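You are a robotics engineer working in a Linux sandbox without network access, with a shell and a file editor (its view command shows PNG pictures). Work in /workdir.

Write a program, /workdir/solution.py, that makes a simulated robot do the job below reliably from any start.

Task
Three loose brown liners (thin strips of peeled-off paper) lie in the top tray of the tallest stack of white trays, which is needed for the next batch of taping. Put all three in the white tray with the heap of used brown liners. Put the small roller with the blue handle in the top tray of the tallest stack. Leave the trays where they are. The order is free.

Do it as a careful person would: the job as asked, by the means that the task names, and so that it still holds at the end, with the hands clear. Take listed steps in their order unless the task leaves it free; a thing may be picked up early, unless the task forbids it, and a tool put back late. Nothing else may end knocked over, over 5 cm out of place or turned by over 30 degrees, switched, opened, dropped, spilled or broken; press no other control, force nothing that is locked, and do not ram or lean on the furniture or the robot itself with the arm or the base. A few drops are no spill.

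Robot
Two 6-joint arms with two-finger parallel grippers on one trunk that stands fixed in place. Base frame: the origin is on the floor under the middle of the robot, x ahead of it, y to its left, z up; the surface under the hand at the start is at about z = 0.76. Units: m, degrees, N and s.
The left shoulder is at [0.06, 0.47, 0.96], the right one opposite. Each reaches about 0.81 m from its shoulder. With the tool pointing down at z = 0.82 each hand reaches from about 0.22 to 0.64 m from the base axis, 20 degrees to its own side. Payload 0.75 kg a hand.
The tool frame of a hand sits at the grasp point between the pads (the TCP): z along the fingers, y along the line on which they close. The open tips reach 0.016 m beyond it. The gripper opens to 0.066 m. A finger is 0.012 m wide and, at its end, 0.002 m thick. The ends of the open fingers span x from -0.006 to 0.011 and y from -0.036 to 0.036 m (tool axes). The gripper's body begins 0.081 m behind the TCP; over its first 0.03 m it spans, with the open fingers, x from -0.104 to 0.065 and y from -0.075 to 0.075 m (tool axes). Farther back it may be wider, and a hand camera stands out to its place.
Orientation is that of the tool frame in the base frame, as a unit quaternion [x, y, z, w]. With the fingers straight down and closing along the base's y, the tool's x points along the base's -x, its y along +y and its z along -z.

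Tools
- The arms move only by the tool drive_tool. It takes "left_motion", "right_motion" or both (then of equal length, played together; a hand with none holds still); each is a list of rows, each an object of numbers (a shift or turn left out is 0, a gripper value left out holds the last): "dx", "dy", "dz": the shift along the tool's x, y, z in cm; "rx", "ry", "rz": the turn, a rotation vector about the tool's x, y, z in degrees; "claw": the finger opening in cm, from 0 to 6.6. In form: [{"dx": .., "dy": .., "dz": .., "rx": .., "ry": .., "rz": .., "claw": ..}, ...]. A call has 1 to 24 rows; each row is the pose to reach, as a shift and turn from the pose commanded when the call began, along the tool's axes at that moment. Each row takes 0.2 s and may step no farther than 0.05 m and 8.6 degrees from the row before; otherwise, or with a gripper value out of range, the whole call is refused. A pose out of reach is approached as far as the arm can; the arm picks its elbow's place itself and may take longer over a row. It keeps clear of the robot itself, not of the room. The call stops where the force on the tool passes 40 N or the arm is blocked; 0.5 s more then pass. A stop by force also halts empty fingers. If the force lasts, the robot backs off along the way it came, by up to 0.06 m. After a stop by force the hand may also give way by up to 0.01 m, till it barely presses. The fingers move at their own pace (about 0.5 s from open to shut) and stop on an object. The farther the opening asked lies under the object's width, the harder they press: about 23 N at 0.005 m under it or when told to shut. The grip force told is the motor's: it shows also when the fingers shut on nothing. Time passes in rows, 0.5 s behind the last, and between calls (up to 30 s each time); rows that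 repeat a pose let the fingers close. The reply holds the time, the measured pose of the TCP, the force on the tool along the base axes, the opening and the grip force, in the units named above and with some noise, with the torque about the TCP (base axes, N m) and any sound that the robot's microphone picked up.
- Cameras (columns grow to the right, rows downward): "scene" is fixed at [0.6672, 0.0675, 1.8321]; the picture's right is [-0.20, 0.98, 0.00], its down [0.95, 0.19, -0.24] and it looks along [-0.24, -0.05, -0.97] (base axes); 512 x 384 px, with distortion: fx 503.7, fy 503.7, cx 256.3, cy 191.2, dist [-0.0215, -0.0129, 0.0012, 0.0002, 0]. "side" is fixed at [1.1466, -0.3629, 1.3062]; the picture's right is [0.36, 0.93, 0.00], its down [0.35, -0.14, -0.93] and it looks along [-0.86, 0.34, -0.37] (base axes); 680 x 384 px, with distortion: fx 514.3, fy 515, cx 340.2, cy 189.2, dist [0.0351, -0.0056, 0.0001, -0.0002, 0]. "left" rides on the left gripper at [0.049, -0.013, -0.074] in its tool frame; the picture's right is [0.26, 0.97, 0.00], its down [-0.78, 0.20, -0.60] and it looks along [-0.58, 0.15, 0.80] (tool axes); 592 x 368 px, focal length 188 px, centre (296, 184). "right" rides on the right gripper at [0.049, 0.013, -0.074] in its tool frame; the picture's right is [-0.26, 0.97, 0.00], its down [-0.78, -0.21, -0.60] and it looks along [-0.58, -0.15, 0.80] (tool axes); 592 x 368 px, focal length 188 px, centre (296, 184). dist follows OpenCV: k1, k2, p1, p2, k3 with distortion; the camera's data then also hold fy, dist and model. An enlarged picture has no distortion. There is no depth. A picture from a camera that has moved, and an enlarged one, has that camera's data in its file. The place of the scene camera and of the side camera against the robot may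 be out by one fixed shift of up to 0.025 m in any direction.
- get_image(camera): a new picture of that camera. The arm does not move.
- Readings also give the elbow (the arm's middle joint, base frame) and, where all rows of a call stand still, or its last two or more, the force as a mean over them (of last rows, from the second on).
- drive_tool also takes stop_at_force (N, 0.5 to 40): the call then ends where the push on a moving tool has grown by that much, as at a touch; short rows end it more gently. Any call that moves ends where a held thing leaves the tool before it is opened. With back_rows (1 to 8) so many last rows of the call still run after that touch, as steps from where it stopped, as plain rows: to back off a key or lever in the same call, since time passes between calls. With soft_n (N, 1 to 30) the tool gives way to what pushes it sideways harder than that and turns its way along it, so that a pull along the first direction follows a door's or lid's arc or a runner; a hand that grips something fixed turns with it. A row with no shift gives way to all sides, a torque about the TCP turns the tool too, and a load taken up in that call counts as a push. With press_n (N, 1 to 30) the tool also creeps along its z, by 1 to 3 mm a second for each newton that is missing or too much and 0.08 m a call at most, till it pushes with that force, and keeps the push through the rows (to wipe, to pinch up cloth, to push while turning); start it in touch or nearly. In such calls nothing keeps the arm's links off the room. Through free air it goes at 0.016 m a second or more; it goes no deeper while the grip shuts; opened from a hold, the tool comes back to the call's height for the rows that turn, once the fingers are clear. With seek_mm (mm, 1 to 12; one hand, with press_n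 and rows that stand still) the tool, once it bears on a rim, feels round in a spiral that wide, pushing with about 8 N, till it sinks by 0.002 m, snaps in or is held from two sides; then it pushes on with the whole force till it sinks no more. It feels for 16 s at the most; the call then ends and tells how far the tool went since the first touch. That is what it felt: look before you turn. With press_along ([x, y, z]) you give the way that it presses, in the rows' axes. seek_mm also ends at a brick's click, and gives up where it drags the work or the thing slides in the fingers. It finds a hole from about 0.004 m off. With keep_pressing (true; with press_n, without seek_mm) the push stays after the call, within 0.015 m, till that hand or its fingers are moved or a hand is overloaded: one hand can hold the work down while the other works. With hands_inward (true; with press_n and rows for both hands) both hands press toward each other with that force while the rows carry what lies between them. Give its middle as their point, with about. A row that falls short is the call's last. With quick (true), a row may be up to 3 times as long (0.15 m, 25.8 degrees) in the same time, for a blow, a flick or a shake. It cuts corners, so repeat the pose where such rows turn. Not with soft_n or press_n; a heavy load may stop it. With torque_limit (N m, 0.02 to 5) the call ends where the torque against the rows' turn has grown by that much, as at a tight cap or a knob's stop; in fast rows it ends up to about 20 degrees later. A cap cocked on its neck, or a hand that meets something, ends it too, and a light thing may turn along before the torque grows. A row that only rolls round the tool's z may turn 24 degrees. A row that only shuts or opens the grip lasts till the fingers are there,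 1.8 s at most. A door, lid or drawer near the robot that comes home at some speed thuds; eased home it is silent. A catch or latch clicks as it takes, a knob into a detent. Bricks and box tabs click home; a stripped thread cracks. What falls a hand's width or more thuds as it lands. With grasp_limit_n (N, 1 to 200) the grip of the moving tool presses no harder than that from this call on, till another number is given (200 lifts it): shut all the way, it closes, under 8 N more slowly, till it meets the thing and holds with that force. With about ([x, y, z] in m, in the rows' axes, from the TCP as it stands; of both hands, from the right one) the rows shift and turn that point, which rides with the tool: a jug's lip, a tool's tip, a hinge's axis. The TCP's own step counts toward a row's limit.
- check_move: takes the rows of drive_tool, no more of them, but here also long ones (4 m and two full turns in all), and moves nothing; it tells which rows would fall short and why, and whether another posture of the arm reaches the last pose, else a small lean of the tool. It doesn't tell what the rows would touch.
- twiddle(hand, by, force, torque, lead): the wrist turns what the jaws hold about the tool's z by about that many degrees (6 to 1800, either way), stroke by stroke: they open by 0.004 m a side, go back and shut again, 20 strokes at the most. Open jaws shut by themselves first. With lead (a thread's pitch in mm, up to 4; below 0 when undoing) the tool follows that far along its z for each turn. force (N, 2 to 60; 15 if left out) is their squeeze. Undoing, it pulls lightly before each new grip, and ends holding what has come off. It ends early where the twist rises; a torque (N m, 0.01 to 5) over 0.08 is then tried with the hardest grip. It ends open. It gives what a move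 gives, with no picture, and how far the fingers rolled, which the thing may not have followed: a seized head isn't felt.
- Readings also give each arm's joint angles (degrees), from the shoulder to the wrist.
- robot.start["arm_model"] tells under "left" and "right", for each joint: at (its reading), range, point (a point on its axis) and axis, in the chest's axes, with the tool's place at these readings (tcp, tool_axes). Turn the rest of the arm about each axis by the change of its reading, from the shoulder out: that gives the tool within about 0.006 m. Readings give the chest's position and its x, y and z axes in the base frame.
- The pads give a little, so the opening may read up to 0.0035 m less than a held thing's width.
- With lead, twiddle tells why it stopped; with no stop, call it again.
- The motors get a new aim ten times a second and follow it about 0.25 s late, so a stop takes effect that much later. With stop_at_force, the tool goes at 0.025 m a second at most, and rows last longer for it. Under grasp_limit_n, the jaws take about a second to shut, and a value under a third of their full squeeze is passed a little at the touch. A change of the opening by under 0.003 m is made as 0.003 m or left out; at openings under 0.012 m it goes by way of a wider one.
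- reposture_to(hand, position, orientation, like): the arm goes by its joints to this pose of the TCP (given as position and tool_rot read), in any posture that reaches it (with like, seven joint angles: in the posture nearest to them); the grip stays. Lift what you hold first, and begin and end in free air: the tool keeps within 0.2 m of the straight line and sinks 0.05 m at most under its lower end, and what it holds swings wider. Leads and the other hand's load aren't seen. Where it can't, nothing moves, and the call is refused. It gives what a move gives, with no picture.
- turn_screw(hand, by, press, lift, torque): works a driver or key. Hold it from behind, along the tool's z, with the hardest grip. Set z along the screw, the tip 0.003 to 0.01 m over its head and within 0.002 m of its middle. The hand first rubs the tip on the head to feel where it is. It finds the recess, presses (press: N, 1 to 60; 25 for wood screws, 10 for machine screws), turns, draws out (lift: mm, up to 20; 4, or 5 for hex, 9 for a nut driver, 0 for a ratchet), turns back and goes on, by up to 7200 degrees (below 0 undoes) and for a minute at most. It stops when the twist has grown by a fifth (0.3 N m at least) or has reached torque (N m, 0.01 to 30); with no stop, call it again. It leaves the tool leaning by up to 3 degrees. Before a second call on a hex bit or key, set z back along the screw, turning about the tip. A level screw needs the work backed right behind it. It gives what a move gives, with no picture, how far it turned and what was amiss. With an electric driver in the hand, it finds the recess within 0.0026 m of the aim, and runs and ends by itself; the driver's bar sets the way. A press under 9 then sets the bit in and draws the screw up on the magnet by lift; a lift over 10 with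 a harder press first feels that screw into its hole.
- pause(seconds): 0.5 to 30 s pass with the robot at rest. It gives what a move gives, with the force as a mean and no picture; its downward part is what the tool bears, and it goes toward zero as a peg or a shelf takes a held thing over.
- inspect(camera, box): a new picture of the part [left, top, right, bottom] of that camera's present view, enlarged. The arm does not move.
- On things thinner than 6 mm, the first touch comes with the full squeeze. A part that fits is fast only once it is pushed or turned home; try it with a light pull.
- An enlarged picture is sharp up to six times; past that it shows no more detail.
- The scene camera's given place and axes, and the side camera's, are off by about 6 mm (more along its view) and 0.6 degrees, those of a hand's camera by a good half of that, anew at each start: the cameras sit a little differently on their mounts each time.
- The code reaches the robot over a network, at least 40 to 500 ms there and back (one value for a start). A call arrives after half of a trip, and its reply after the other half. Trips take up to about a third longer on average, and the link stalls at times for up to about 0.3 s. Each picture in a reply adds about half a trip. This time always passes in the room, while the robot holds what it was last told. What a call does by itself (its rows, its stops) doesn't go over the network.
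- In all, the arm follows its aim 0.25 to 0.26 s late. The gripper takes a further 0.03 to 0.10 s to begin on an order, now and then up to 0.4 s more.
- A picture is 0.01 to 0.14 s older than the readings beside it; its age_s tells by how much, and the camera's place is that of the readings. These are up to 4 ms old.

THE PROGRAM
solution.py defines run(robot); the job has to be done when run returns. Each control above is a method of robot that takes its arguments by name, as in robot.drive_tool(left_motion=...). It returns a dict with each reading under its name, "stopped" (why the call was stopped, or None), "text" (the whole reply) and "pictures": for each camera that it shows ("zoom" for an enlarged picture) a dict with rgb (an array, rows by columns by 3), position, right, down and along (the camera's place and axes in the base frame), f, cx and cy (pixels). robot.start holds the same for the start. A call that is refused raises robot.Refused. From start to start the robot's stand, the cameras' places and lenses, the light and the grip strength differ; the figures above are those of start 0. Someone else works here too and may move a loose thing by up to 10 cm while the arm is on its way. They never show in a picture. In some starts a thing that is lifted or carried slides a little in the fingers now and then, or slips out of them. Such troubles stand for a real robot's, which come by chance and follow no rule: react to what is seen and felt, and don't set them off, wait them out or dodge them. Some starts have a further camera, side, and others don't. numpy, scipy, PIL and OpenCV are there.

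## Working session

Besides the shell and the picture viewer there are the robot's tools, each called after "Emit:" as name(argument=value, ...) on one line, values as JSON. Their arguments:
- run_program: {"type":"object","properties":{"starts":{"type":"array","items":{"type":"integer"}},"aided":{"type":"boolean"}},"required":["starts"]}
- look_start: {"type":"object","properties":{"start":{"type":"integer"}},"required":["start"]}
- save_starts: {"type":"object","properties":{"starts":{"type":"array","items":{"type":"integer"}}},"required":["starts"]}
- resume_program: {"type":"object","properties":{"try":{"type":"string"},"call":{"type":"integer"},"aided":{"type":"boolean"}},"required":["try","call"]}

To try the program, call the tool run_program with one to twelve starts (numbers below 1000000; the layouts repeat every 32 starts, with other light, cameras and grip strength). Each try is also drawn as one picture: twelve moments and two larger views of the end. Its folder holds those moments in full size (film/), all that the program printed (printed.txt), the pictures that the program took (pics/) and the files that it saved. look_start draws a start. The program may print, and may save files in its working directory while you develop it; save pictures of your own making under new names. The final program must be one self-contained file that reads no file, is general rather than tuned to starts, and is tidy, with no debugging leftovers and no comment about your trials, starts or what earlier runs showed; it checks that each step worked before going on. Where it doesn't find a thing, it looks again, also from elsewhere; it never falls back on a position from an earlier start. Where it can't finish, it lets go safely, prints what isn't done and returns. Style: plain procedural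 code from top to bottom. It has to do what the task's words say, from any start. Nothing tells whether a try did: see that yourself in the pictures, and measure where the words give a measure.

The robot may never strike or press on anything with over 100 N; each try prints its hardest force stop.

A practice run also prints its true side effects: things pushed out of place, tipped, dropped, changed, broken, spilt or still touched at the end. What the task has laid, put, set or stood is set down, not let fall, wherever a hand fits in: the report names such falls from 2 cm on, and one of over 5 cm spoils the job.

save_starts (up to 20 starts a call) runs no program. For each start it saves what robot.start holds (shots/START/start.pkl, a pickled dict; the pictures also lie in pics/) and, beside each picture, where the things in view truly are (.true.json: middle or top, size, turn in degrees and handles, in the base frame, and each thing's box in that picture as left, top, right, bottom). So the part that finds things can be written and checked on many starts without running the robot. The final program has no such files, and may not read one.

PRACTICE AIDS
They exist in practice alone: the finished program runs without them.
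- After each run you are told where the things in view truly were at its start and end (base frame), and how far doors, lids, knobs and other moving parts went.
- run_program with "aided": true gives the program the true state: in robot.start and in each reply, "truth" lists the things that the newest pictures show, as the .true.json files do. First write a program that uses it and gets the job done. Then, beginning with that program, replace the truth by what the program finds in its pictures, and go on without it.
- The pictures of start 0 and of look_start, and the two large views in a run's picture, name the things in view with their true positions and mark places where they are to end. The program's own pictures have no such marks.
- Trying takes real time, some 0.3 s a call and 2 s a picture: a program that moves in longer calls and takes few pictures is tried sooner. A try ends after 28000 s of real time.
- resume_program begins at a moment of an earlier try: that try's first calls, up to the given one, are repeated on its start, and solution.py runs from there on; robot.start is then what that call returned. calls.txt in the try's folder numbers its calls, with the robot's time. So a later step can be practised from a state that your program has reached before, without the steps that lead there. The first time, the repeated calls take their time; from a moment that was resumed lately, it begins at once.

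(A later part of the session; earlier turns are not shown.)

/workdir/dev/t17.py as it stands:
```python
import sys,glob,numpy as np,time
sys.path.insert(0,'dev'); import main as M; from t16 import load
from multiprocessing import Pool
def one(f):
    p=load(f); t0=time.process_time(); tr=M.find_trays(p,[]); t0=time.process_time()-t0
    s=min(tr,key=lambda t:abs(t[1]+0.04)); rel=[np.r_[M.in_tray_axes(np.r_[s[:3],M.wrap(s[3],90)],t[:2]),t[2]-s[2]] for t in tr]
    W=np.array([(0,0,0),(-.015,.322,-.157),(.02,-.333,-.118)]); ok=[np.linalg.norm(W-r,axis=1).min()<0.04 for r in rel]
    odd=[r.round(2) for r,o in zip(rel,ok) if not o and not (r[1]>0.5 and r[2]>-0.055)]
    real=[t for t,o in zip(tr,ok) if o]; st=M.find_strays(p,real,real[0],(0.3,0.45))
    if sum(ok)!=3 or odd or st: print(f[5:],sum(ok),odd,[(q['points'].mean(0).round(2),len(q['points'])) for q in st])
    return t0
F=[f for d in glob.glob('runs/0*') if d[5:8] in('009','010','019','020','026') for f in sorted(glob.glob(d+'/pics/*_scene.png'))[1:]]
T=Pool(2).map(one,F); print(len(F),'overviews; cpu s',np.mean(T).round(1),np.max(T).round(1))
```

```bash
cd /workdir && time python dev/t17.py; cat dev/wrap.py; cat dev/sh2.py
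```

```text
026_start24/pics/068_scene.png 3 [] [(array([0.72, 0.29]), 2018)]
026_start24/pics/120_scene.png 3 [] [(array([0.72, 0.29]), 2035)]
026_start24/pics/160_scene.png 3 [] [(array([0.72, 0.3 ]), 2039)]
026_start24/pics/190_scene.png 3 [] [(array([0.72, 0.3 ]), 2026)]
173 overviews; cpu s 2.9 3.9


# ---- dev wrapper
import pickle as _pk, traceback as _tb
np.set_printoptions(precision=3,suppress=True,linewidth=200)
_LOG=[];_OUT=[]
def _say(*a): _OUT.append(f"{len(_LOG)-1} "+' '.join(str(x) for x in a))
def _fmt(v):
    if isinstance(v,dict) and 'points' in v: return f"<{v['colour']} {v['points'].mean(0)} z{v['floor']:.3f} n{len(v['points'])}>"
    if isinstance(v,dict): return ''
    if callable(v): return ''
    if isinstance(v,(list,tuple)): return '('+' '.join(_fmt(x) for x in v)+')'
    if isinstance(v,(float,np.floating)): return f'{v:.4f}'
    return ' '.join(str(v).split())
def _trace(name):
    f=globals()[name]
    def g(*a,**k):
        r=f(*a,**k); x=''
        if name in('survey',) and 'heap' in a[0]:
            j=a[0]; x=f"t {j['reading']['t']} shift {j['camera shift']} trays {_fmt(j['trays'])} liners {_fmt(j['liners'])} roller {_fmt(j['roller'])} heap {len(j['heap'])}"
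        elif len(a)>1 and isinstance(a[1],str) and name in('set_fingers','touch_down','ease_up','lay_down'): x=f"tip {fingertips(a[0],a[1])} gap {finger_gap(a[0],a[1])} {a[0]['reading'][a[1]+'_grasp_force']} F {a[0]['reading'][a[1]+'_contact_force']} roll {np.degrees(tcp_pose(a[0],a[1])[1][2,1]):.1f}"
        _say(name,_fmt(a),'->',_fmt(r),x); return r
    globals()[name]=g
for _n in 'survey search_liners search_roller triangulate match left_behind plan_liner_grip plan_liner_place plan_roller_grip plan_roller_place set_fingers touch_down ease_up straddle fetch_liner fetch_roller fetch_leaning_roller'.split():
    if _n in globals(): _trace(_n)
class _Proxy:
    def __init__(s,r): s.r=r; s.start=r.start; s.Refused=r.Refused; _LOG.append(('start',{},r.start))
    def __getattr__(s,n):
        def f(**k):
            r=getattr(s.r,n)(**k); _LOG.append((n,dict(k,tag=k.get('camera','')+('z' if n=='inspect' else '')),r))
            if r.get('stopped'): _say('STOP',r['stopped'][:110])
            ex=[l for l in r['text'].split('\n') if 'sound' in l or 'thud' in l or 'heard' in l]
            if ex: _say('SOUND',ex)
            return r
        return f
_run=run
def run(robot):
    try: _run(_Proxy(robot))
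    finally:
        open('out.txt','w').write('\n'.join(_OUT)+'\n'); _pk.dump(_LOG,open('log.pkl','wb'))
import sys,re
# one line per attempt
for d in sys.argv[1:]:
    print('==',d, open(d+'/printed.txt').read()[-600:]); cur=''
    for l in open(d+'/out.txt'):
        l=' '.join(l.split()); i=l.split(' ')[0]; name=l.split(' ')[1] if ' ' in l else ''; res=l.split('-> ')[-1]
        nums=lambda t:[float(x) for x in re.findall(r'-?\d+\.?\d*',t)]
        if name in('survey','search_table'):
            cur+=f"{i} {name[:3]} n{l.count('<paper')} "+('' if res.startswith(('True','None')) else 'FAIL ')+('' if '<handle' in l else 'noroller ')
        elif name=='match': cur+='NOMATCH ' if res=='None' else (f"shift{nums(res)} " if max(map(abs,nums(res)))>0.022 else '')
        elif name=='touch_down': cur+=f"td{nums(res)[0]:.3f} "
        elif name=='straddle':
            g=nums(res); cur+=f"{i} {l.split(' ')[3][0]} "+(f"({g[0]:.2f},{g[1]:.2f} h{g[3]:.0f} t{g[4]:.0f}) " if g else 'None ')
        elif name=='set_fingers' and not re.search(r'\w 4\.\d+\)',l): g=nums(l.split('gap')[1]); cur+=f"gap{g[0]*1000:.1f}/{g[1]:.0f}N r{g[-1]:.0f} "
        elif name=='left_behind': cur+=f'{i}LEFT ' if res[0]=='T' else ''
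        elif name.startswith('search_'): cur+=f'{i} {name} {res} '
        elif name=='STOP': cur+=f"STOP@{i}:"+('left ' if 'left the tool' in l else l[20:110]+' ')
        elif name=='SOUND': cur+=l[len(i)+7:]+' '
        elif name.startswith('fetch'): print(cur+'=> '+res[0]); cur=''
    print(cur)
real	4m34.831s
user	8m37.131s
sys	0m6.883s
```

```bash
cd /workdir && cp dev/main.py dev/main_v8.py && cat dev/main.py dev/wrap.py > solution.py
```

```text
(no output)
```

Emit:
run_program(starts=[24,17])

```text
start 24: the program ran to its end; ended at 285 s after 162 calls; force stops 0; side effects: none; picture: runs/027_start24/film.png
truly, at the start (base frame, m): used liner middle [0.441, -0.002, 0.92], its own corners [[0.454, 0.023, 0.922], [0.414, -0.011, 0.92], [0.428, -0.028, 0.92], [0.468, 0.006, 0.922]], 100% lying open; liner tray middle [0.489, 0.284, 0.768], turned -85.0 degrees; used liner middle [0.6, 0.005, 0.921], its own corners [[0.554, 0.028, 0.919], [0.631, -0.035, 0.926], [0.645, -0.018, 0.926], [0.568, 0.045, 0.919]], 100% lying open; used liner middle [0.45, -0.091, 0.921], its own corners [[0.442, -0.059, 0.92], [0.436, -0.122, 0.924], [0.458, -0.124, 0.924], [0.464, -0.061, 0.92]], 100% lying open; tape roller middle [0.485, -0.335, 0.811], turned -84.0 degrees; work tray middle [0.527, -0.036, 0.925], turned -86.0 degrees; piece of clear film middle [0.359, 0.128, 0.767], its own corners [[0.343, 0.106, 0.763], [0.375, 0.115, 0.761], [0.374, 0.143, 0.76], [0.362, 0.128, 0.761]], 56% lying open; battery tray middle [0.526, -0.036, 0.912], turned -86.0 degrees; battery tray middle [0.526, -0.036, 0.899], turned -86.0 degrees; battery tray middle [0.527, -0.036, 0.886], turned -86.0 degrees; battery tray middle [0.528, -0.036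, 0.873], turned -86.0 degrees; battery tray middle [0.527, -0.036, 0.86], turned -86.0 degrees; used liner middle [0.527, 0.276, 0.768], its own corners [[0.538, 0.305, 0.773], [0.499, 0.26, 0.769], [0.515, 0.246, 0.766], [0.555, 0.291, 0.769]], 100% lying open; used liner middle [0.508, 0.306, 0.765], its own corners [[0.496, 0.339, 0.767], [0.498, 0.273, 0.766], [0.52, 0.273, 0.765], [0.518, 0.34, 0.766]], 100% lying open; battery tray middle [0.526, -0.036, 0.847], turned -86.0 degrees; used liner middle [0.534, 0.311, 0.772], its own corners [[0.513, 0.331, 0.771], [0.536, 0.281, 0.777], [0.556, 0.29, 0.776], [0.533, 0.34, 0.77]], 100% lying open
truly, at the end (base frame, m): used liner middle [0.425, 0.288, 0.767], its own corners [[0.443, 0.271, 0.773], [0.426, 0.309, 0.763], [0.41, 0.31, 0.773], [0.423, 0.263, 0.77]], 74% lying open; liner tray middle [0.489, 0.284, 0.768], turned -85.0 degrees; used liner middle [0.401, 0.252, 0.767], its own corners [[0.386, 0.299, 0.763], [0.399, 0.202, 0.764], [0.421, 0.205, 0.764], [0.399, 0.301, 0.763]], 86% lying open; used liner middle [0.407, 0.338, 0.771], its own corners [[0.382, 0.323, 0.769], [0.415, 0.345, 0.787], [0.418, 0.36, 0.771], [0.38, 0.332, 0.763]], 50% lying open; tape roller middle [0.427, -0.045, 0.928], turned -89.0 degrees; work tray middle [0.524, -0.037, 0.925], turned -86.0 degrees; plain battery pack middle [0.328, 0.949, 0.857], turned -86.0 degrees; large tray middle [0.492, 0.656, 0.795], turned -82.0 degrees; large battery tray middle [0.491, 0.656, 0.781], turned -82.0 degrees; large battery tray middle [0.49, 0.656, 0.768], turned -82.0 degrees; backing paper middle [0.329, 0.986, 0.862], its own corners [[0.353, 1.162, 0.815], [0.203, 0.849, 0.834], [0.302, 0.794, 0.869], [0.463, 1.113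, 0.834]], 98% lying open; left tray middle [0.437, 0.945, 0.859], turned -86.0 degrees; battery tray middle [0.437, 0.945, 0.846], turned -86.0 degrees; side tray middle [0.134, 0.788, 0.698], turned 2.0 degrees; battery tray middle [0.436, 0.945, 0.833], turned -86.0 degrees; battery tray middle [0.436, 0.945, 0.82], turned -86.0 degrees
truly, parts that move: roller wheel turns from 0 (shut) to 360 (open) degrees: -0 at the start, -1.4 to -0 on the way, -0.7 at the end; left margin of the part-used tape sheet turns from 0 (shut) to 90 (open) degrees: -0 at the start, -0 to -0 on the way, -0 at the end

start 17: the program ran to its end; ended at 301 s after 176 calls; force stops 0; side effects: none; picture: runs/027_start17/film.png
truly, at the start (base frame, m): used liner middle [0.336, 0.017, 0.92], its own corners [[0.351, 0.041, 0.922], [0.308, 0.011, 0.92], [0.32, -0.007, 0.92], [0.364, 0.023, 0.922]], 100% lying open; liner tray middle [0.41, 0.297, 0.768], turned -90.0 degrees; used liner middle [0.495, 0.009, 0.921], its own corners [[0.451, 0.036, 0.919], [0.522, -0.033, 0.926], [0.538, -0.018, 0.926], [0.467, 0.052, 0.919]], 100% lying open; used liner middle [0.336, -0.073, 0.921], its own corners [[0.332, -0.04, 0.92], [0.319, -0.102, 0.924], [0.341, -0.106, 0.924], [0.353, -0.044, 0.92]], 100% lying open; tape roller middle [0.349, -0.318, 0.811], turned -89.0 degrees; work tray middle [0.418, -0.025, 0.925], turned -91.0 degrees; battery tray middle [0.417, -0.025, 0.912], turned -91.0 degrees; battery tray middle [0.418, -0.025, 0.899], turned -91.0 degrees; battery tray middle [0.418, -0.025, 0.886], turned -91.0 degrees; battery tray middle [0.419, -0.025, 0.873], turned -91.0 degrees; battery tray middle [0.418, -0.025, 0.86], turned -91.0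 degrees; battery tray middle [0.418, -0.025, 0.847], turned -92.0 degrees; battery tray middle [0.418, -0.025, 0.834], turned -92.0 degrees; battery tray middle [0.419, -0.025, 0.821], turned -91.0 degrees; battery tray middle [0.418, -0.025, 0.808], turned -92.0 degrees; battery tray middle [0.418, -0.025, 0.795], turned -91.0 degrees
truly, at the end (base frame, m): used liner middle [0.335, 0.3, 0.768], its own corners [[0.312, 0.314, 0.763], [0.351, 0.279, 0.763], [0.357, 0.286, 0.764], [0.318, 0.321, 0.764]], 50% lying open; liner tray middle [0.41, 0.297, 0.768], turned -90.0 degrees; used liner middle [0.299, 0.282, 0.771], its own corners [[0.306, 0.328, 0.763], [0.276, 0.255, 0.766], [0.28, 0.249, 0.787], [0.296, 0.326, 0.78]], 52% lying open; used liner middle [0.334, 0.252, 0.77], its own corners [[0.308, 0.251, 0.763], [0.345, 0.245, 0.784], [0.34, 0.265, 0.776], [0.309, 0.256, 0.763]], 39% lying open; tape roller middle [0.32, -0.029, 0.928], turned -91.0 degrees; work tray middle [0.413, -0.025, 0.925], turned -91.0 degrees; large tray middle [0.447, 0.667, 0.795], turned -87.0 degrees; large battery tray middle [0.447, 0.668, 0.781], turned -87.0 degrees; laid tape strip middle [0.35, 0.922, 0.86], turned -91.0 degrees; large battery tray middle [0.446, 0.668, 0.768], turned -87.0 degrees; swollen battery pack middle [0.431, -0.568, 0.765], turned 3.0 degrees; plain battery pack middle [0.312, 0.975, 0.857], turned -91.0 degrees; laid tape strip middle [0.482, -0.526, 0.766], turned 3.0 degrees; left tray middle [0.419, 0.96, 0.859], turned -91.0 degrees; battery tray middle [0.419, 0.96, 0.846], turned -91.0 degrees; backing paper middle [0.316, 1.011, 0.862], its own corners [[0.356, 1.184, 0.815], [0.177, 0.886, 0.834], [0.272, 0.823, 0.869], [0.461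, 1.125, 0.834]], 98% lying open
truly, parts that move: lead of pack b one zero two turns from 0 (shut) to 90 (open) degrees: -0.8 at the start, -0.8 to -0.8 on the way, -0.8 at the end; roller wheel turns from 0 (shut) to 360 (open) degrees: -0 at the start, -0 to 49 on the way, 48.8 at the end; lead of pack b one one one turns from 0 (shut) to 90 (open) degrees: -0 at the start, -0 to -0 on the way, -0 at the end; left margin of the part-used tape sheet turns from 0 (shut) to 90 (open) degrees: -0 at the start, -0 to -0 on the way, -0 at the end
```

```bash
cd /workdir && python dev/sh2.py runs/027_*
```

```text
== runs/027_start17 
7 sur n3 td0.917 17 l (0.34,0.03 h-145 t0) gap2.7/0N r1 td0.762 => N
39 sur n2 td0.918 49 l (0.50,0.01 h-43 t27) gap2.0/2N r0 td0.758 => N
73 sur n1 td0.912 84 l (0.34,-0.08 h-101 t27) gap2.7/0N r0 td0.762 => N
108 sur n0 108 search_liners () td0.802 td0.802 129 r (0.35,-0.31 h91 t0) gap15.2/22N r-0 STOP@131:left => F
139 sur n0 td0.802 td0.803 159 r (0.36,-0.32 h96 t0) gap15.2/22N r-0 td0.918 => T
176 sur n0 
== runs/027_start24 
8 sur n3 td0.924 td0.924 27 l (0.59,0.00 h-38 t36) gap2.3/2N r0 td0.762 => N
53 sur n2 td0.927 td0.928 73 l (0.46,-0.09 h-91 t42) gap2.7/0N r-0 td0.756 => N
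98 sur n1 td0.927 108 l (0.45,-0.01 h-304 t-33) STOP@109:left gap2.3/0N r-0 td0.765 => N
136 sur n0 136 search_liners () td0.804 145 r (0.49,-0.33 h96 t8) gap15.2/33N r-1 td0.924 => T
162 sur n0 
```

View /workdir/runs/027_start24/film.png

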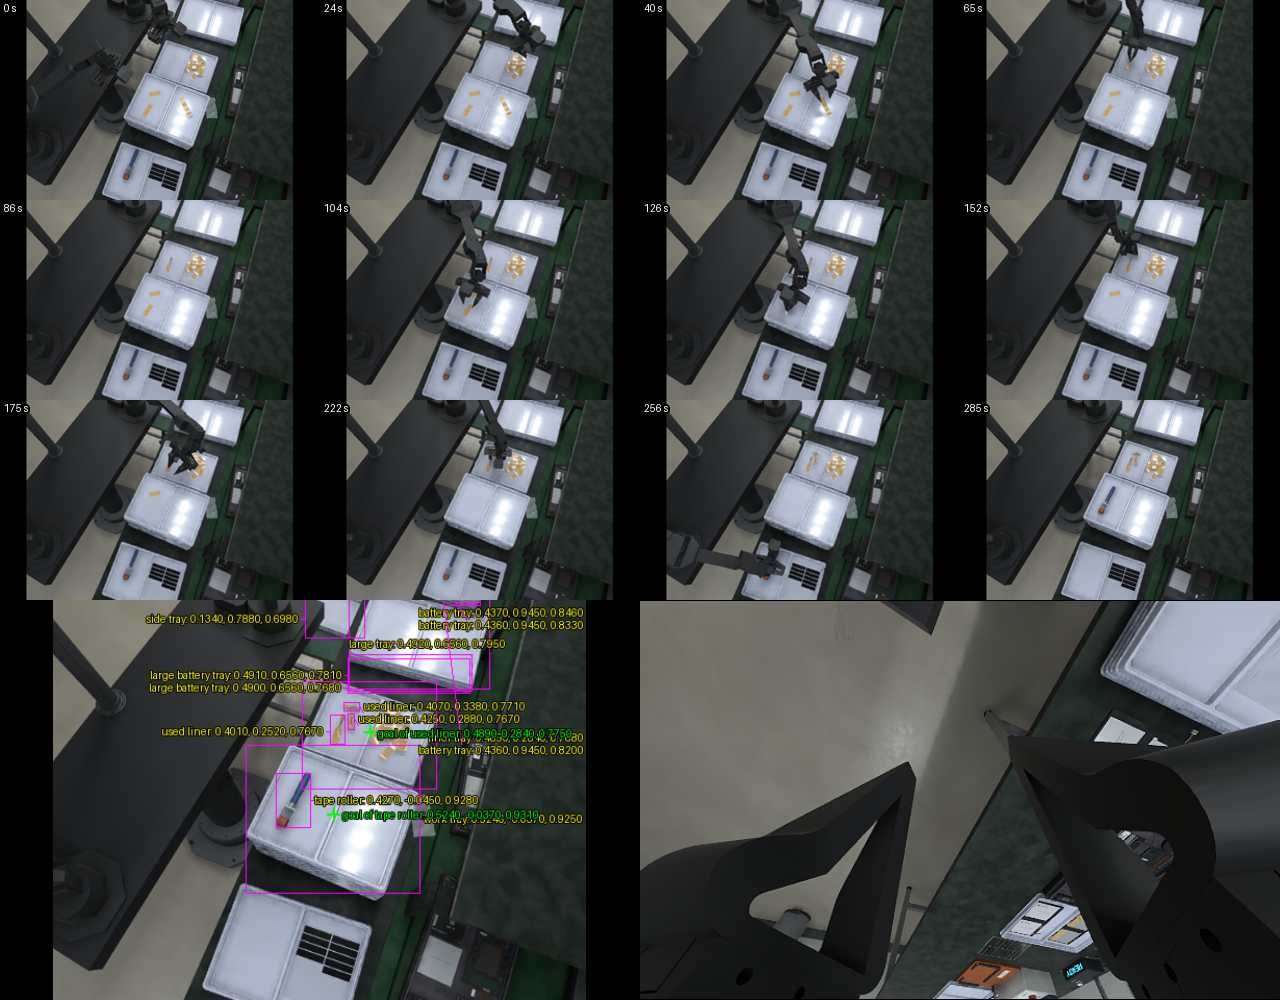

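```bash
cd /workdir && cp dev/main.py solution.py && python -m pyflakes solution.py 2>&1 | head; grep -n "open(\|print(\|truth" solution.py; python -c "
import random
r=random.SystemRandom(); L=list(range(32)); r.shuffle(L)
n=[32*r.randrange(400,30000)+l for l in L]; print(n[:12]); print(n[12:24]); print(n[24:]); print(L)"
```

```text
python3.13: No module named pyflakes
965:        print("Not done: the tallest stack and the tray with the heap can't both be seen.")
971:        print(f"Not done: {left_over or len(job['liners'])} liner(s) still lie outside the tray with the heap.")
973:        print(f"Not confirmed: no loose liner is in view, but only {arrived} were seen to arrive.")
975:        print("Not done: the roller isn't in the top tray of the tallest stack.")
[572362, 725510, 16191, 379186, 882619, 765501, 288284, 616431, 358996, 720484, 191861, 669705]
[466872, 815158, 148331, 763358, 947272, 931696, 865489, 482471, 456685, 656217, 724090, 508364]
[184289, 482670, 791872, 599397, 448787, 516770, 532471, 713091]
[10, 6, 31, 18, 27, 29, 28, 15, 20, 4, 21, 9, 24, 22, 11, 30, 8, 16, 17, 7, 13, 25, 26, 12, 1, 14, 0, 5, 19, 2, 23, 3]
```

Emit:
run_program(starts=[572362,725510,16191,379186,882619,765501,288284,616431,358996,720484,191861,669705])

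```text
start 572362: the program ran to its end; ended at 323 s after 183 calls; force stops 2, the hardest at 40 N; side effects: none; picture: runs/028_start572362/film.png
truly, at the start (base frame, m): used liner middle [0.375, 0.094, 0.92], its own corners [[0.389, 0.118, 0.922], [0.347, 0.087, 0.92], [0.361, 0.069, 0.92], [0.403, 0.101, 0.922]], 100% lying open; liner tray middle [0.438, 0.377, 0.768], turned -88.0 degrees; used liner middle [0.534, 0.092, 0.921], its own corners [[0.49, 0.118, 0.919], [0.563, 0.051, 0.926], [0.578, 0.068, 0.926], [0.505, 0.134, 0.919]], 100% lying open; used liner middle [0.379, 0.004, 0.921], its own corners [[0.374, 0.037, 0.92], [0.364, -0.025, 0.924], [0.385, -0.029, 0.924], [0.395, 0.034, 0.92]], 100% lying open; tape roller middle [0.402, -0.241, 0.811], turned -87.0 degrees; work tray middle [0.459, 0.055, 0.925], turned -89.0 degrees; roller wheel middle [0.405, -0.306, 0.814], turned to -0.0 degrees (shut 0.0, open 360.0); swollen battery pack middle [0.494, -0.486, 0.765], turned 5.0 degrees; laid tape strip middle [0.543, -0.442, 0.766], turned 5.0 degrees; finished tray middle [0.49, -0.277, 0.807], turned -84.0 degrees; left margin of the part-used tape sheet middle [0.507, -0.275, 0.802], turned to -0.0 degrees (shut 0.0, open 90.0); lead of pack b one one one middle [0.563, -0.417, 0.762], turned to -0.0 degrees (shut 0.0, open 90.0); battery tray middle [0.489, -0.277, 0.794], turned -84.0 degrees; battery tray middle [0.489, -0.277, 0.781], turned -84.0 degrees; battery tray middle [0.458, 0.055, 0.912], turned -89.0 degrees; battery tray middle [0.489, -0.277, 0.768], turned -84.0 degrees
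truly, at the end (base frame, m): used liner middle [0.365, 0.433, 0.768], its own corners [[0.391, 0.439, 0.763], [0.338, 0.433, 0.763], [0.339, 0.427, 0.765], [0.391, 0.43, 0.764]], 43% lying open; liner tray middle [0.438, 0.377, 0.768], turned -88.0 degrees; used liner middle [0.38, 0.359, 0.773], its own corners [[0.368, 0.401, 0.778], [0.405, 0.344, 0.785], [0.408, 0.337, 0.765], [0.38, 0.4, 0.763]], 53% lying open; used liner middle [0.341, 0.345, 0.772], its own corners [[0.32, 0.36, 0.769], [0.342, 0.34, 0.792], [0.359, 0.352, 0.783], [0.325, 0.362, 0.763]], 36% lying open; tape roller middle [0.356, 0.058, 0.928], turned -94.0 degrees; work tray middle [0.456, 0.056, 0.925], turned -89.0 degrees; large tray middle [0.46, 0.748, 0.795], turned -85.0 degrees; large battery tray middle [0.459, 0.749, 0.781], turned -85.0 degrees; large battery tray middle [0.458, 0.749, 0.768], turned -85.0 degrees; swollen battery pack middle [0.494, -0.486, 0.765], turned 5.0 degrees; used liner middle [0.463, 0.453, 0.766], its own corners [[0.445, 0.484, 0.766], [0.46, 0.418, 0.769], [0.481, 0.423, 0.767], [0.466, 0.489, 0.763]], 100% lying open; used liner middle [0.477, 0.443, 0.77], its own corners [[0.462, 0.469, 0.767], [0.47, 0.415, 0.777], [0.492, 0.418, 0.776], [0.484, 0.472, 0.765]], 100% lying open; used liner middle [0.476, 0.429, 0.77], its own corners [[0.456, 0.454, 0.768], [0.475, 0.398, 0.776], [0.496, 0.405, 0.774], [0.477, 0.461, 0.767]], 100% lying open
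truly, parts that move: roller wheel turns from 0 (shut) to 360 (open) degrees: -0 at the start, -0 to 239.2 on the way, 239.1 at the end; left margin of the part-used tape sheet turns from 0 (shut) to 90 (open) degrees: -0 at the start, -0 to -0 on the way, -0 at the end; lead of pack b one one one turns from 0 (shut) to 90 (open) degrees: -0 at the start, -0 to -0 on the way, -0 at the end; lead of pack b one zero two turns from 0 (shut) to 90 (open) degrees: -0.8 at the start, -0.8 to -0.8 on the way, -0.8 at the end

start 725510: the program ran to its end; ended at 282 s after 157 calls; force stops 0; side effects: none; picture: runs/028_start725510/film.png
truly, at the start (base frame, m): used liner middle [0.397, -0.073, 0.92], its own corners [[0.413, -0.05, 0.922], [0.369, -0.078, 0.92], [0.38, -0.097, 0.92], [0.425, -0.069, 0.922]], 100% lying open; liner tray middle [0.482, 0.204, 0.768], turned -92.0 degrees; used liner middle [0.555, -0.087, 0.921], its own corners [[0.513, -0.058, 0.919], [0.581, -0.13, 0.926], [0.597, -0.115, 0.926], [0.529, -0.043, 0.919]], 100% lying open; used liner middle [0.394, -0.163, 0.921], its own corners [[0.391, -0.129, 0.92], [0.376, -0.191, 0.924], [0.397, -0.196, 0.924], [0.412, -0.134, 0.92]], 100% lying open; tape roller middle [0.397, -0.409, 0.811], turned -92.0 degrees; work tray middle [0.477, -0.118, 0.925], turned -93.0 degrees; battery tray middle [0.476, -0.118, 0.912], turned -93.0 degrees; battery tray middle [0.477, -0.118, 0.899], turned -94.0 degrees; battery tray middle [0.478, -0.118, 0.886], turned -94.0 degrees; battery tray middle [0.479, -0.118, 0.873], turned -94.0 degrees; battery tray middle [0.478, -0.118, 0.86], turned -94.0 degrees; battery tray middle [0.477, -0.118, 0.847], turned -94.0 degrees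; battery tray middle [0.478, -0.118, 0.834], turned -94.0 degrees; battery tray middle [0.479, -0.118, 0.821], turned -94.0 degrees; battery tray middle [0.478, -0.118, 0.808], turned -94.0 degrees; battery tray middle [0.477, -0.118, 0.795], turned -93.0 degrees
truly, at the end (base frame, m): used liner middle [0.433, 0.189, 0.767], its own corners [[0.424, 0.216, 0.763], [0.451, 0.172, 0.763], [0.433, 0.161, 0.765], [0.432, 0.205, 0.779]], 73% lying open; liner tray middle [0.481, 0.204, 0.768], turned -92.0 degrees; used liner middle [0.399, 0.233, 0.772], its own corners [[0.384, 0.278, 0.77], [0.434, 0.198, 0.77], [0.418, 0.188, 0.781], [0.375, 0.276, 0.774]], 74% lying open; used liner middle [0.422, 0.248, 0.77], its own corners [[0.403, 0.272, 0.768], [0.415, 0.228, 0.765], [0.425, 0.222, 0.783], [0.424, 0.275, 0.763]], 67% lying open; tape roller middle [0.367, -0.122, 0.928], turned -93.0 degrees; work tray middle [0.47, -0.118, 0.925], turned -93.0 degrees; swollen battery pack middle [0.47, -0.661, 0.765], turned 0.0 degrees; side tray middle [0.196, 0.75, 0.698], turned -5.0 degrees; large tray middle [0.533, 0.572, 0.795], turned -89.0 degrees; large battery tray middle [0.532, 0.573, 0.781], turned -89.0 degrees; laid tape strip middle [0.522, -0.621, 0.766], turned 0.0 degrees; finished tray middle [0.482, -0.451, 0.807], turned -88.0 degrees; large battery tray middle [0.531, 0.573, 0.768], turned -89.0 degrees; battery tray middle [0.483, -0.451, 0.794], turned -89.0 degrees; left margin of the part-used tape sheet middle [0.498, -0.451, 0.802], turned to -0.0 degrees (shut 0.0, open 90.0); battery tray middle [0.483, -0.451, 0.781], turned -89.0 degrees
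truly, parts that move: roller wheel turns from 0 (shut) to 360 (open) degrees: -0 at the start, -0 to 1.4 on the way, 0.7 at the end; left margin of the part-used tape sheet turns from 0 (shut) to 90 (open) degrees: -0 at the start, -0 to -0 on the way, -0 at the end

start 16191: the program ran to its end; ended at 300 s after 168 calls; force stops 0; side effects: none; picture: runs/028_start16191/film.png
truly, at the start (base frame, m): used liner middle [0.372, 0.024, 0.92], its own corners [[0.391, 0.046, 0.922], [0.344, 0.022, 0.92], [0.354, 0.002, 0.92], [0.401, 0.027, 0.922]], 100% lying open; liner tray middle [0.482, 0.293, 0.768], turned -97.0 degrees; used liner middle [0.529, -0.004, 0.921], its own corners [[0.49, 0.029, 0.919], [0.551, -0.049, 0.926], [0.568, -0.035, 0.926], [0.507, 0.042, 0.919]], 100% lying open; used liner middle [0.362, -0.065, 0.921], its own corners [[0.362, -0.031, 0.92], [0.341, -0.091, 0.924], [0.362, -0.098, 0.924], [0.382, -0.038, 0.92]], 100% lying open; tape roller middle [0.343, -0.31, 0.811], turned -97.0 degrees; work tray middle [0.449, -0.027, 0.925], turned -98.0 degrees; battery tray middle [0.447, -0.027, 0.912], turned -98.0 degrees; battery tray middle [0.449, -0.027, 0.899], turned -99.0 degrees; battery tray middle [0.449, -0.027, 0.886], turned -99.0 degrees; battery tray middle [0.45, -0.027, 0.873], turned -99.0 degrees; battery tray middle [0.449, -0.027, 0.86], turned -99.0 degrees; battery tray middle [0.448, -0.027, 0.847], turned -99.0 degrees; battery tray middle [0.449, -0.027, 0.834], turned -99.0 degrees; battery tray middle [0.45, -0.027, 0.821], turned -99.0 degrees; battery tray middle [0.449, -0.027, 0.808], turned -99.0 degrees; battery tray middle [0.448, -0.027, 0.795], turned -99.0 degrees
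truly, at the end (base frame, m): used liner middle [0.394, 0.344, 0.769], its own corners [[0.417, 0.349, 0.771], [0.373, 0.357, 0.764], [0.369, 0.348, 0.763], [0.405, 0.337, 0.782]], 47% lying open; liner tray middle [0.482, 0.293, 0.768], turned -97.0 degrees; used liner middle [0.387, 0.29, 0.774], its own corners [[0.362, 0.32, 0.785], [0.387, 0.257, 0.792], [0.409, 0.261, 0.791], [0.382, 0.328, 0.789]], 62% lying open; used liner middle [0.374, 0.257, 0.769], its own corners [[0.353, 0.28, 0.77], [0.381, 0.23, 0.777], [0.4, 0.24, 0.771], [0.362, 0.286, 0.77]], 73% lying open; tape roller middle [0.358, 0.002, 0.928], turned -96.0 degrees; work tray middle [0.458, -0.029, 0.925], turned -99.0 degrees; swollen battery pack middle [0.394, -0.567, 0.765], turned -5.0 degrees; laid tape strip middle [0.449, -0.532, 0.766], turned -5.0 degrees; lead of pack b one one one middle [0.473, -0.511, 0.762], turned to -0.0 degrees (shut 0.0, open 90.0); lead of pack b one zero two middle [0.521, 0.895, 0.856], turned to -0.8 degrees (shut 0.0, open 90.0); laid tape strip middle [0.501, 0.921, 0.86], turned -98.0 degrees; large tray middle [0.565, 0.655, 0.795], turned -94.0 degrees; side tray middle [0.245, 0.862, 0.698], turned -10.0 degrees; large battery tray middle [0.564, 0.656, 0.781], turned -94.0 degrees; plain battery pack middle [0.469, 0.978, 0.857], turned -98.0 degrees; finished tray middle [0.429, -0.36, 0.807], turned -94.0 degrees
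truly, parts that move: roller wheel turns from 0 (shut) to 360 (open) degrees: -0 at the start, -0.6 to 6.6 on the way, 6.4 at the end; lead of pack b one zero two turns from 0 (shut) to 90 (open) degrees: -0.8 at the start, -0.8 to -0.8 on the way, -0.8 at the end; left margin of the part-used tape sheet turns from 0 (shut) to 90 (open) degrees: -0 at the start, -0 to -0 on the way, -0 at the end; lead of pack b one one one turns from 0 (shut) to 90 (open) degrees: -0 at the start, -0 to -0 on the way, -0 at the end

start 379186: the program ran to its end; ended at 292 s after 176 calls; force stops 0; side effects: none; picture: runs/028_start379186/film.png
truly, at the start (base frame, m): used liner middle [0.364, 0.033, 0.92], its own corners [[0.381, 0.055, 0.922], [0.335, 0.029, 0.92], [0.346, 0.01, 0.92], [0.392, 0.036, 0.922]], 100% lying open; liner tray middle [0.464, 0.305, 0.768], turned -95.0 degrees; used liner middle [0.521, 0.01, 0.921], its own corners [[0.48, 0.041, 0.919], [0.544, -0.035, 0.926], [0.561, -0.02, 0.926], [0.497, 0.055, 0.919]], 100% lying open; used liner middle [0.356, -0.057, 0.921], its own corners [[0.355, -0.023, 0.92], [0.336, -0.084, 0.924], [0.357, -0.09, 0.924], [0.376, -0.029, 0.92]], 100% lying open; tape roller middle [0.345, -0.302, 0.811], turned -95.0 degrees; work tray middle [0.441, -0.017, 0.925], turned -97.0 degrees; battery tray middle [0.44, -0.016, 0.912], turned -97.0 degrees; battery tray middle [0.441, -0.016, 0.899], turned -97.0 degrees; battery tray middle [0.442, -0.016, 0.886], turned -97.0 degrees; battery tray middle [0.443, -0.016, 0.873], turned -97.0 degrees; battery tray middle [0.442, -0.016, 0.86], turned -97.0 degrees; battery tray middle [0.441, -0.016, 0.847], turned -97.0 degrees; battery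 tray middle [0.442, -0.016, 0.834], turned -97.0 degrees; battery tray middle [0.443, -0.017, 0.821], turned -97.0 degrees; battery tray middle [0.442, -0.017, 0.808], turned -97.0 degrees; battery tray middle [0.441, -0.016, 0.795], turned -97.0 degrees
truly, at the end (base frame, m): used liner middle [0.36, 0.363, 0.77], its own corners [[0.373, 0.372, 0.771], [0.342, 0.375, 0.763], [0.337, 0.369, 0.767], [0.366, 0.356, 0.784]], 42% lying open; liner tray middle [0.464, 0.305, 0.768], turned -95.0 degrees; used liner middle [0.402, 0.345, 0.776], its own corners [[0.379, 0.379, 0.782], [0.406, 0.328, 0.8], [0.424, 0.319, 0.793], [0.398, 0.376, 0.793]], 47% lying open; used liner middle [0.381, 0.291, 0.77], its own corners [[0.364, 0.306, 0.782], [0.392, 0.29, 0.784], [0.398, 0.293, 0.764], [0.379, 0.312, 0.767]], 47% lying open; tape roller middle [0.344, -0.005, 0.933], turned -96.0 degrees; work tray middle [0.437, -0.019, 0.925], turned -97.0 degrees; swollen battery pack middle [0.404, -0.558, 0.765], turned -3.0 degrees; laid tape strip middle [0.458, -0.521, 0.766], turned -3.0 degrees; large tray middle [0.535, 0.67, 0.795], turned -92.0 degrees; large battery tray middle [0.535, 0.67, 0.781], turned -92.0 degrees; lead of pack b one one one middle [0.481, -0.499, 0.762], turned to -0.0 degrees (shut 0.0, open 90.0); large battery tray middle [0.534, 0.671, 0.768], turned -92.0 degrees; side tray middle [0.209, 0.866, 0.698], turned -8.0 degrees; finished tray middle [0.427, -0.349, 0.807], turned -92.0 degrees
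truly, parts that move: roller wheel turns from 0 (shut) to 360 (open) degrees: -0 at the start, -0 to 181.5 on the way, 181.1 at the end; lead of pack b one one one turns from 0 (shut) to 90 (open) degrees: -0 at the start, -0 to -0 on the way, -0 at the end; left margin of the part-used tape sheet turns from 0 (shut) to 90 (open) degrees: -0 at the start, -0 to -0 on the way, -0 at the end

start 882619: the program ran to its end; ended at 313 s after 162 calls; force stops 0; side effects: none; picture: runs/028_start882619/film.png
truly, at the start (base frame, m): used liner middle [0.323, -0.005, 0.92], its own corners [[0.338, 0.019, 0.922], [0.296, -0.012, 0.92], [0.309, -0.03, 0.92], [0.351, 0.002, 0.922]], 100% lying open; liner tray middle [0.386, 0.278, 0.768], turned -88.0 degrees; used liner middle [0.483, -0.007, 0.921], its own corners [[0.438, 0.018, 0.919], [0.512, -0.048, 0.926], [0.526, -0.032, 0.926], [0.453, 0.035, 0.919]], 100% lying open; used liner middle [0.328, -0.095, 0.921], its own corners [[0.322, -0.062, 0.92], [0.312, -0.124, 0.924], [0.334, -0.128, 0.924], [0.344, -0.065, 0.92]], 100% lying open; tape roller middle [0.35, -0.34, 0.811], turned -87.0 degrees; work tray middle [0.407, -0.044, 0.925], turned -89.0 degrees; battery tray middle [0.406, -0.044, 0.912], turned -89.0 degrees; battery tray middle [0.407, -0.043, 0.899], turned -89.0 degrees; battery tray middle [0.408, -0.043, 0.886], turned -89.0 degrees; battery tray middle [0.408, -0.043, 0.873], turned -89.0 degrees; battery tray middle [0.408, -0.043, 0.86], turned -89.0 degrees; battery tray middle [0.407, -0.043, 0.847], turned -89.0 degrees; battery tray middle [0.408, -0.043, 0.834], turned -89.0 degrees; battery tray middle [0.409, -0.044, 0.821], turned -89.0 degrees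; battery tray middle [0.408, -0.044, 0.808], turned -89.0 degrees; battery tray middle [0.407, -0.044, 0.795], turned -89.0 degrees
truly, at the end (base frame, m): used liner middle [0.315, 0.264, 0.768], its own corners [[0.292, 0.279, 0.763], [0.333, 0.245, 0.763], [0.338, 0.251, 0.764], [0.296, 0.284, 0.764]], 46% lying open; liner tray middle [0.386, 0.278, 0.768], turned -88.0 degrees; used liner middle [0.338, 0.301, 0.771], its own corners [[0.327, 0.346, 0.766], [0.34, 0.272, 0.794], [0.36, 0.273, 0.784], [0.344, 0.345, 0.763]], 51% lying open; used liner middle [0.334, 0.231, 0.772], its own corners [[0.314, 0.25, 0.771], [0.352, 0.233, 0.785], [0.357, 0.229, 0.764], [0.319, 0.251, 0.763]], 54% lying open; tape roller middle [0.309, -0.04, 0.932], turned -89.0 degrees; work tray middle [0.409, -0.045, 0.925], turned -89.0 degrees; large tray middle [0.409, 0.649, 0.795], turned -85.0 degrees; laid tape strip middle [0.301, 0.9, 0.86], turned -89.0 degrees; large battery tray middle [0.408, 0.65, 0.781], turned -85.0 degrees; large battery tray middle [0.407, 0.65, 0.768], turned -85.0 degrees; plain battery pack middle [0.261, 0.951, 0.857], turned -89.0 degrees; swollen battery pack middle [0.443, -0.585, 0.765], turned 5.0 degrees; left tray middle [0.369, 0.941, 0.859], turned -89.0 degrees; battery tray middle [0.369, 0.941, 0.846], turned -89.0 degrees; battery tray middle [0.368, 0.941, 0.833], turned -89.0 degrees; backing paper middle [0.263, 0.988, 0.862], its own corners [[0.297, 1.162, 0.815], [0.13, 0.857, 0.834], [0.227, 0.797, 0.869], [0.404, 1.107, 0.834]], 98% lying open
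truly, parts that move: lead of pack b one zero two turns from 0 (shut) to 90 (open) degrees: -0.8 at the start, -0.8 to -0.8 on the way, -0.8 at the end; roller wheel turns from 0 (shut) to 360 (open) degrees: -0 at the start, -0 to 327.8 on the way, 301.8 at the end; left margin of the part-used tape sheet turns from 0 (shut) to 90 (open) degrees: -0 at the start, -0 to -0 on the way, -0 at the end

start 765501: the program ran to its end; ended at 275 s after 150 calls; force stops 4, the hardest at 40 N; side effects: none; picture: runs/028_start765501/film.png
truly, at the start (base frame, m): used liner middle [0.38, 0.024, 0.92], its own corners [[0.393, 0.049, 0.922], [0.352, 0.015, 0.92], [0.367, -0.001, 0.92], [0.407, 0.033, 0.922]], 100% lying open; liner tray middle [0.426, 0.311, 0.768], turned -84.0 degrees; used liner middle [0.539, 0.032, 0.921], its own corners [[0.493, 0.055, 0.919], [0.57, -0.007, 0.926], [0.584, 0.01, 0.926], [0.507, 0.072, 0.919]], 100% lying open; used liner middle [0.389, -0.065, 0.921], its own corners [[0.381, -0.032, 0.92], [0.375, -0.095, 0.924], [0.397, -0.097, 0.924], [0.403, -0.034, 0.92]], 100% lying open; tape roller middle [0.426, -0.308, 0.811], turned -84.0 degrees; work tray middle [0.465, -0.009, 0.925], turned -86.0 degrees; battery tray middle [0.464, -0.009, 0.912], turned -86.0 degrees; battery tray middle [0.465, -0.009, 0.899], turned -86.0 degrees; battery tray middle [0.466, -0.009, 0.886], turned -86.0 degrees; battery tray middle [0.467, -0.009, 0.873], turned -86.0 degrees; battery tray middle [0.466, -0.009, 0.86], turned -86.0 degrees; battery tray middle [0.465, -0.009, 0.847], turned -86.0 degrees; battery tray middle [0.466, -0.009, 0.834], turned -86.0 degrees; battery tray middle [0.467, -0.009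, 0.821], turned -86.0 degrees; piece of clear film middle [0.297, 0.154, 0.767], its own corners [[0.282, 0.131, 0.763], [0.313, 0.141, 0.761], [0.312, 0.169, 0.76], [0.3, 0.154, 0.761]], 56% lying open; battery tray middle [0.466, -0.009, 0.808], turned -86.0 degrees
truly, at the end (base frame, m): used liner middle [0.325, 0.294, 0.767], its own corners [[0.305, 0.31, 0.764], [0.339, 0.271, 0.763], [0.351, 0.284, 0.763], [0.307, 0.314, 0.764]], 59% lying open; liner tray middle [0.426, 0.311, 0.768], turned -84.0 degrees; used liner middle [0.358, 0.335, 0.772], its own corners [[0.328, 0.372, 0.77], [0.381, 0.313, 0.794], [0.393, 0.31, 0.776], [0.345, 0.379, 0.763]], 55% lying open; used liner middle [0.352, 0.248, 0.777], its own corners [[0.332, 0.271, 0.78], [0.368, 0.233, 0.763], [0.355, 0.221, 0.776], [0.329, 0.264, 0.782]], 54% lying open; tape roller middle [0.361, -0.013, 0.928], turned -86.0 degrees; work tray middle [0.46, -0.009, 0.925], turned -85.0 degrees; large tray middle [0.427, 0.682, 0.795], turned -81.0 degrees; large battery tray middle [0.426, 0.683, 0.781], turned -81.0 degrees; large battery tray middle [0.425, 0.683, 0.768], turned -81.0 degrees; plain battery pack middle [0.262, 0.975, 0.857], turned -86.0 degrees; left tray middle [0.37, 0.971, 0.859], turned -86.0 degrees; battery tray middle [0.37, 0.971, 0.846], turned -86.0 degrees; battery tray middle [0.369, 0.971, 0.833], turned -86.0 degrees; backing paper middle [0.262, 1.012, 0.862], its own corners [[0.285, 1.188, 0.815], [0.137, 0.874, 0.834], [0.237, 0.82, 0.869], [0.395, 1.139, 0.834]], 98% lying open; battery tray middle [0.37, 0.971, 0.82], turned -86.0 degrees; battery tray middle [0.369, 0.971, 0.807], turned -85.0 degrees
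truly, parts that move: roller wheel turns from 0 (shut) to 360 (open) degrees: -0 at the start, -0 to 0.8 on the way, 0.8 at the end; left margin of the part-used tape sheet turns from 0 (shut) to 90 (open) degrees: -0 at the start, -0 to -0 on the way, -0 at the end

start 288284: the program ran to its end; ended at 264 s after 145 calls; force stops 0; side effects: none; picture: runs/028_start288284/film.png
truly, at the start (base frame, m): used liner middle [0.318, 0.021, 0.92], its own corners [[0.334, 0.044, 0.922], [0.29, 0.016, 0.92], [0.301, -0.003, 0.92], [0.346, 0.026, 0.922]], 100% lying open; liner tray middle [0.402, 0.299, 0.768], turned -92.0 degrees; used liner middle [0.476, 0.008, 0.921], its own corners [[0.434, 0.036, 0.919], [0.502, -0.036, 0.926], [0.518, -0.02, 0.926], [0.45, 0.051, 0.919]], 100% lying open; used liner middle [0.315, -0.069, 0.921], its own corners [[0.312, -0.035, 0.92], [0.297, -0.097, 0.924], [0.319, -0.102, 0.924], [0.333, -0.04, 0.92]], 100% lying open; tape roller middle [0.319, -0.314, 0.811], turned -91.0 degrees; work tray middle [0.398, -0.024, 0.925], turned -93.0 degrees; battery tray middle [0.397, -0.024, 0.912], turned -93.0 degrees; battery tray middle [0.398, -0.023, 0.899], turned -93.0 degrees; battery tray middle [0.399, -0.023, 0.886], turned -93.0 degrees; battery tray middle [0.4, -0.023, 0.873], turned -93.0 degrees; battery tray middle [0.399, -0.023, 0.86], turned -93.0 degrees; battery tray middle [0.398, -0.023, 0.847], turned -94.0 degrees; battery tray middle [0.399, -0.023, 0.834], turned -94.0 degrees; battery tray middle [0.4, -0.023, 0.821], turned -93.0 degrees; battery tray middle [0.399, -0.023, 0.808], turned -93.0 degrees; battery tray middle [0.398, -0.023, 0.795], turned -93.0 degrees
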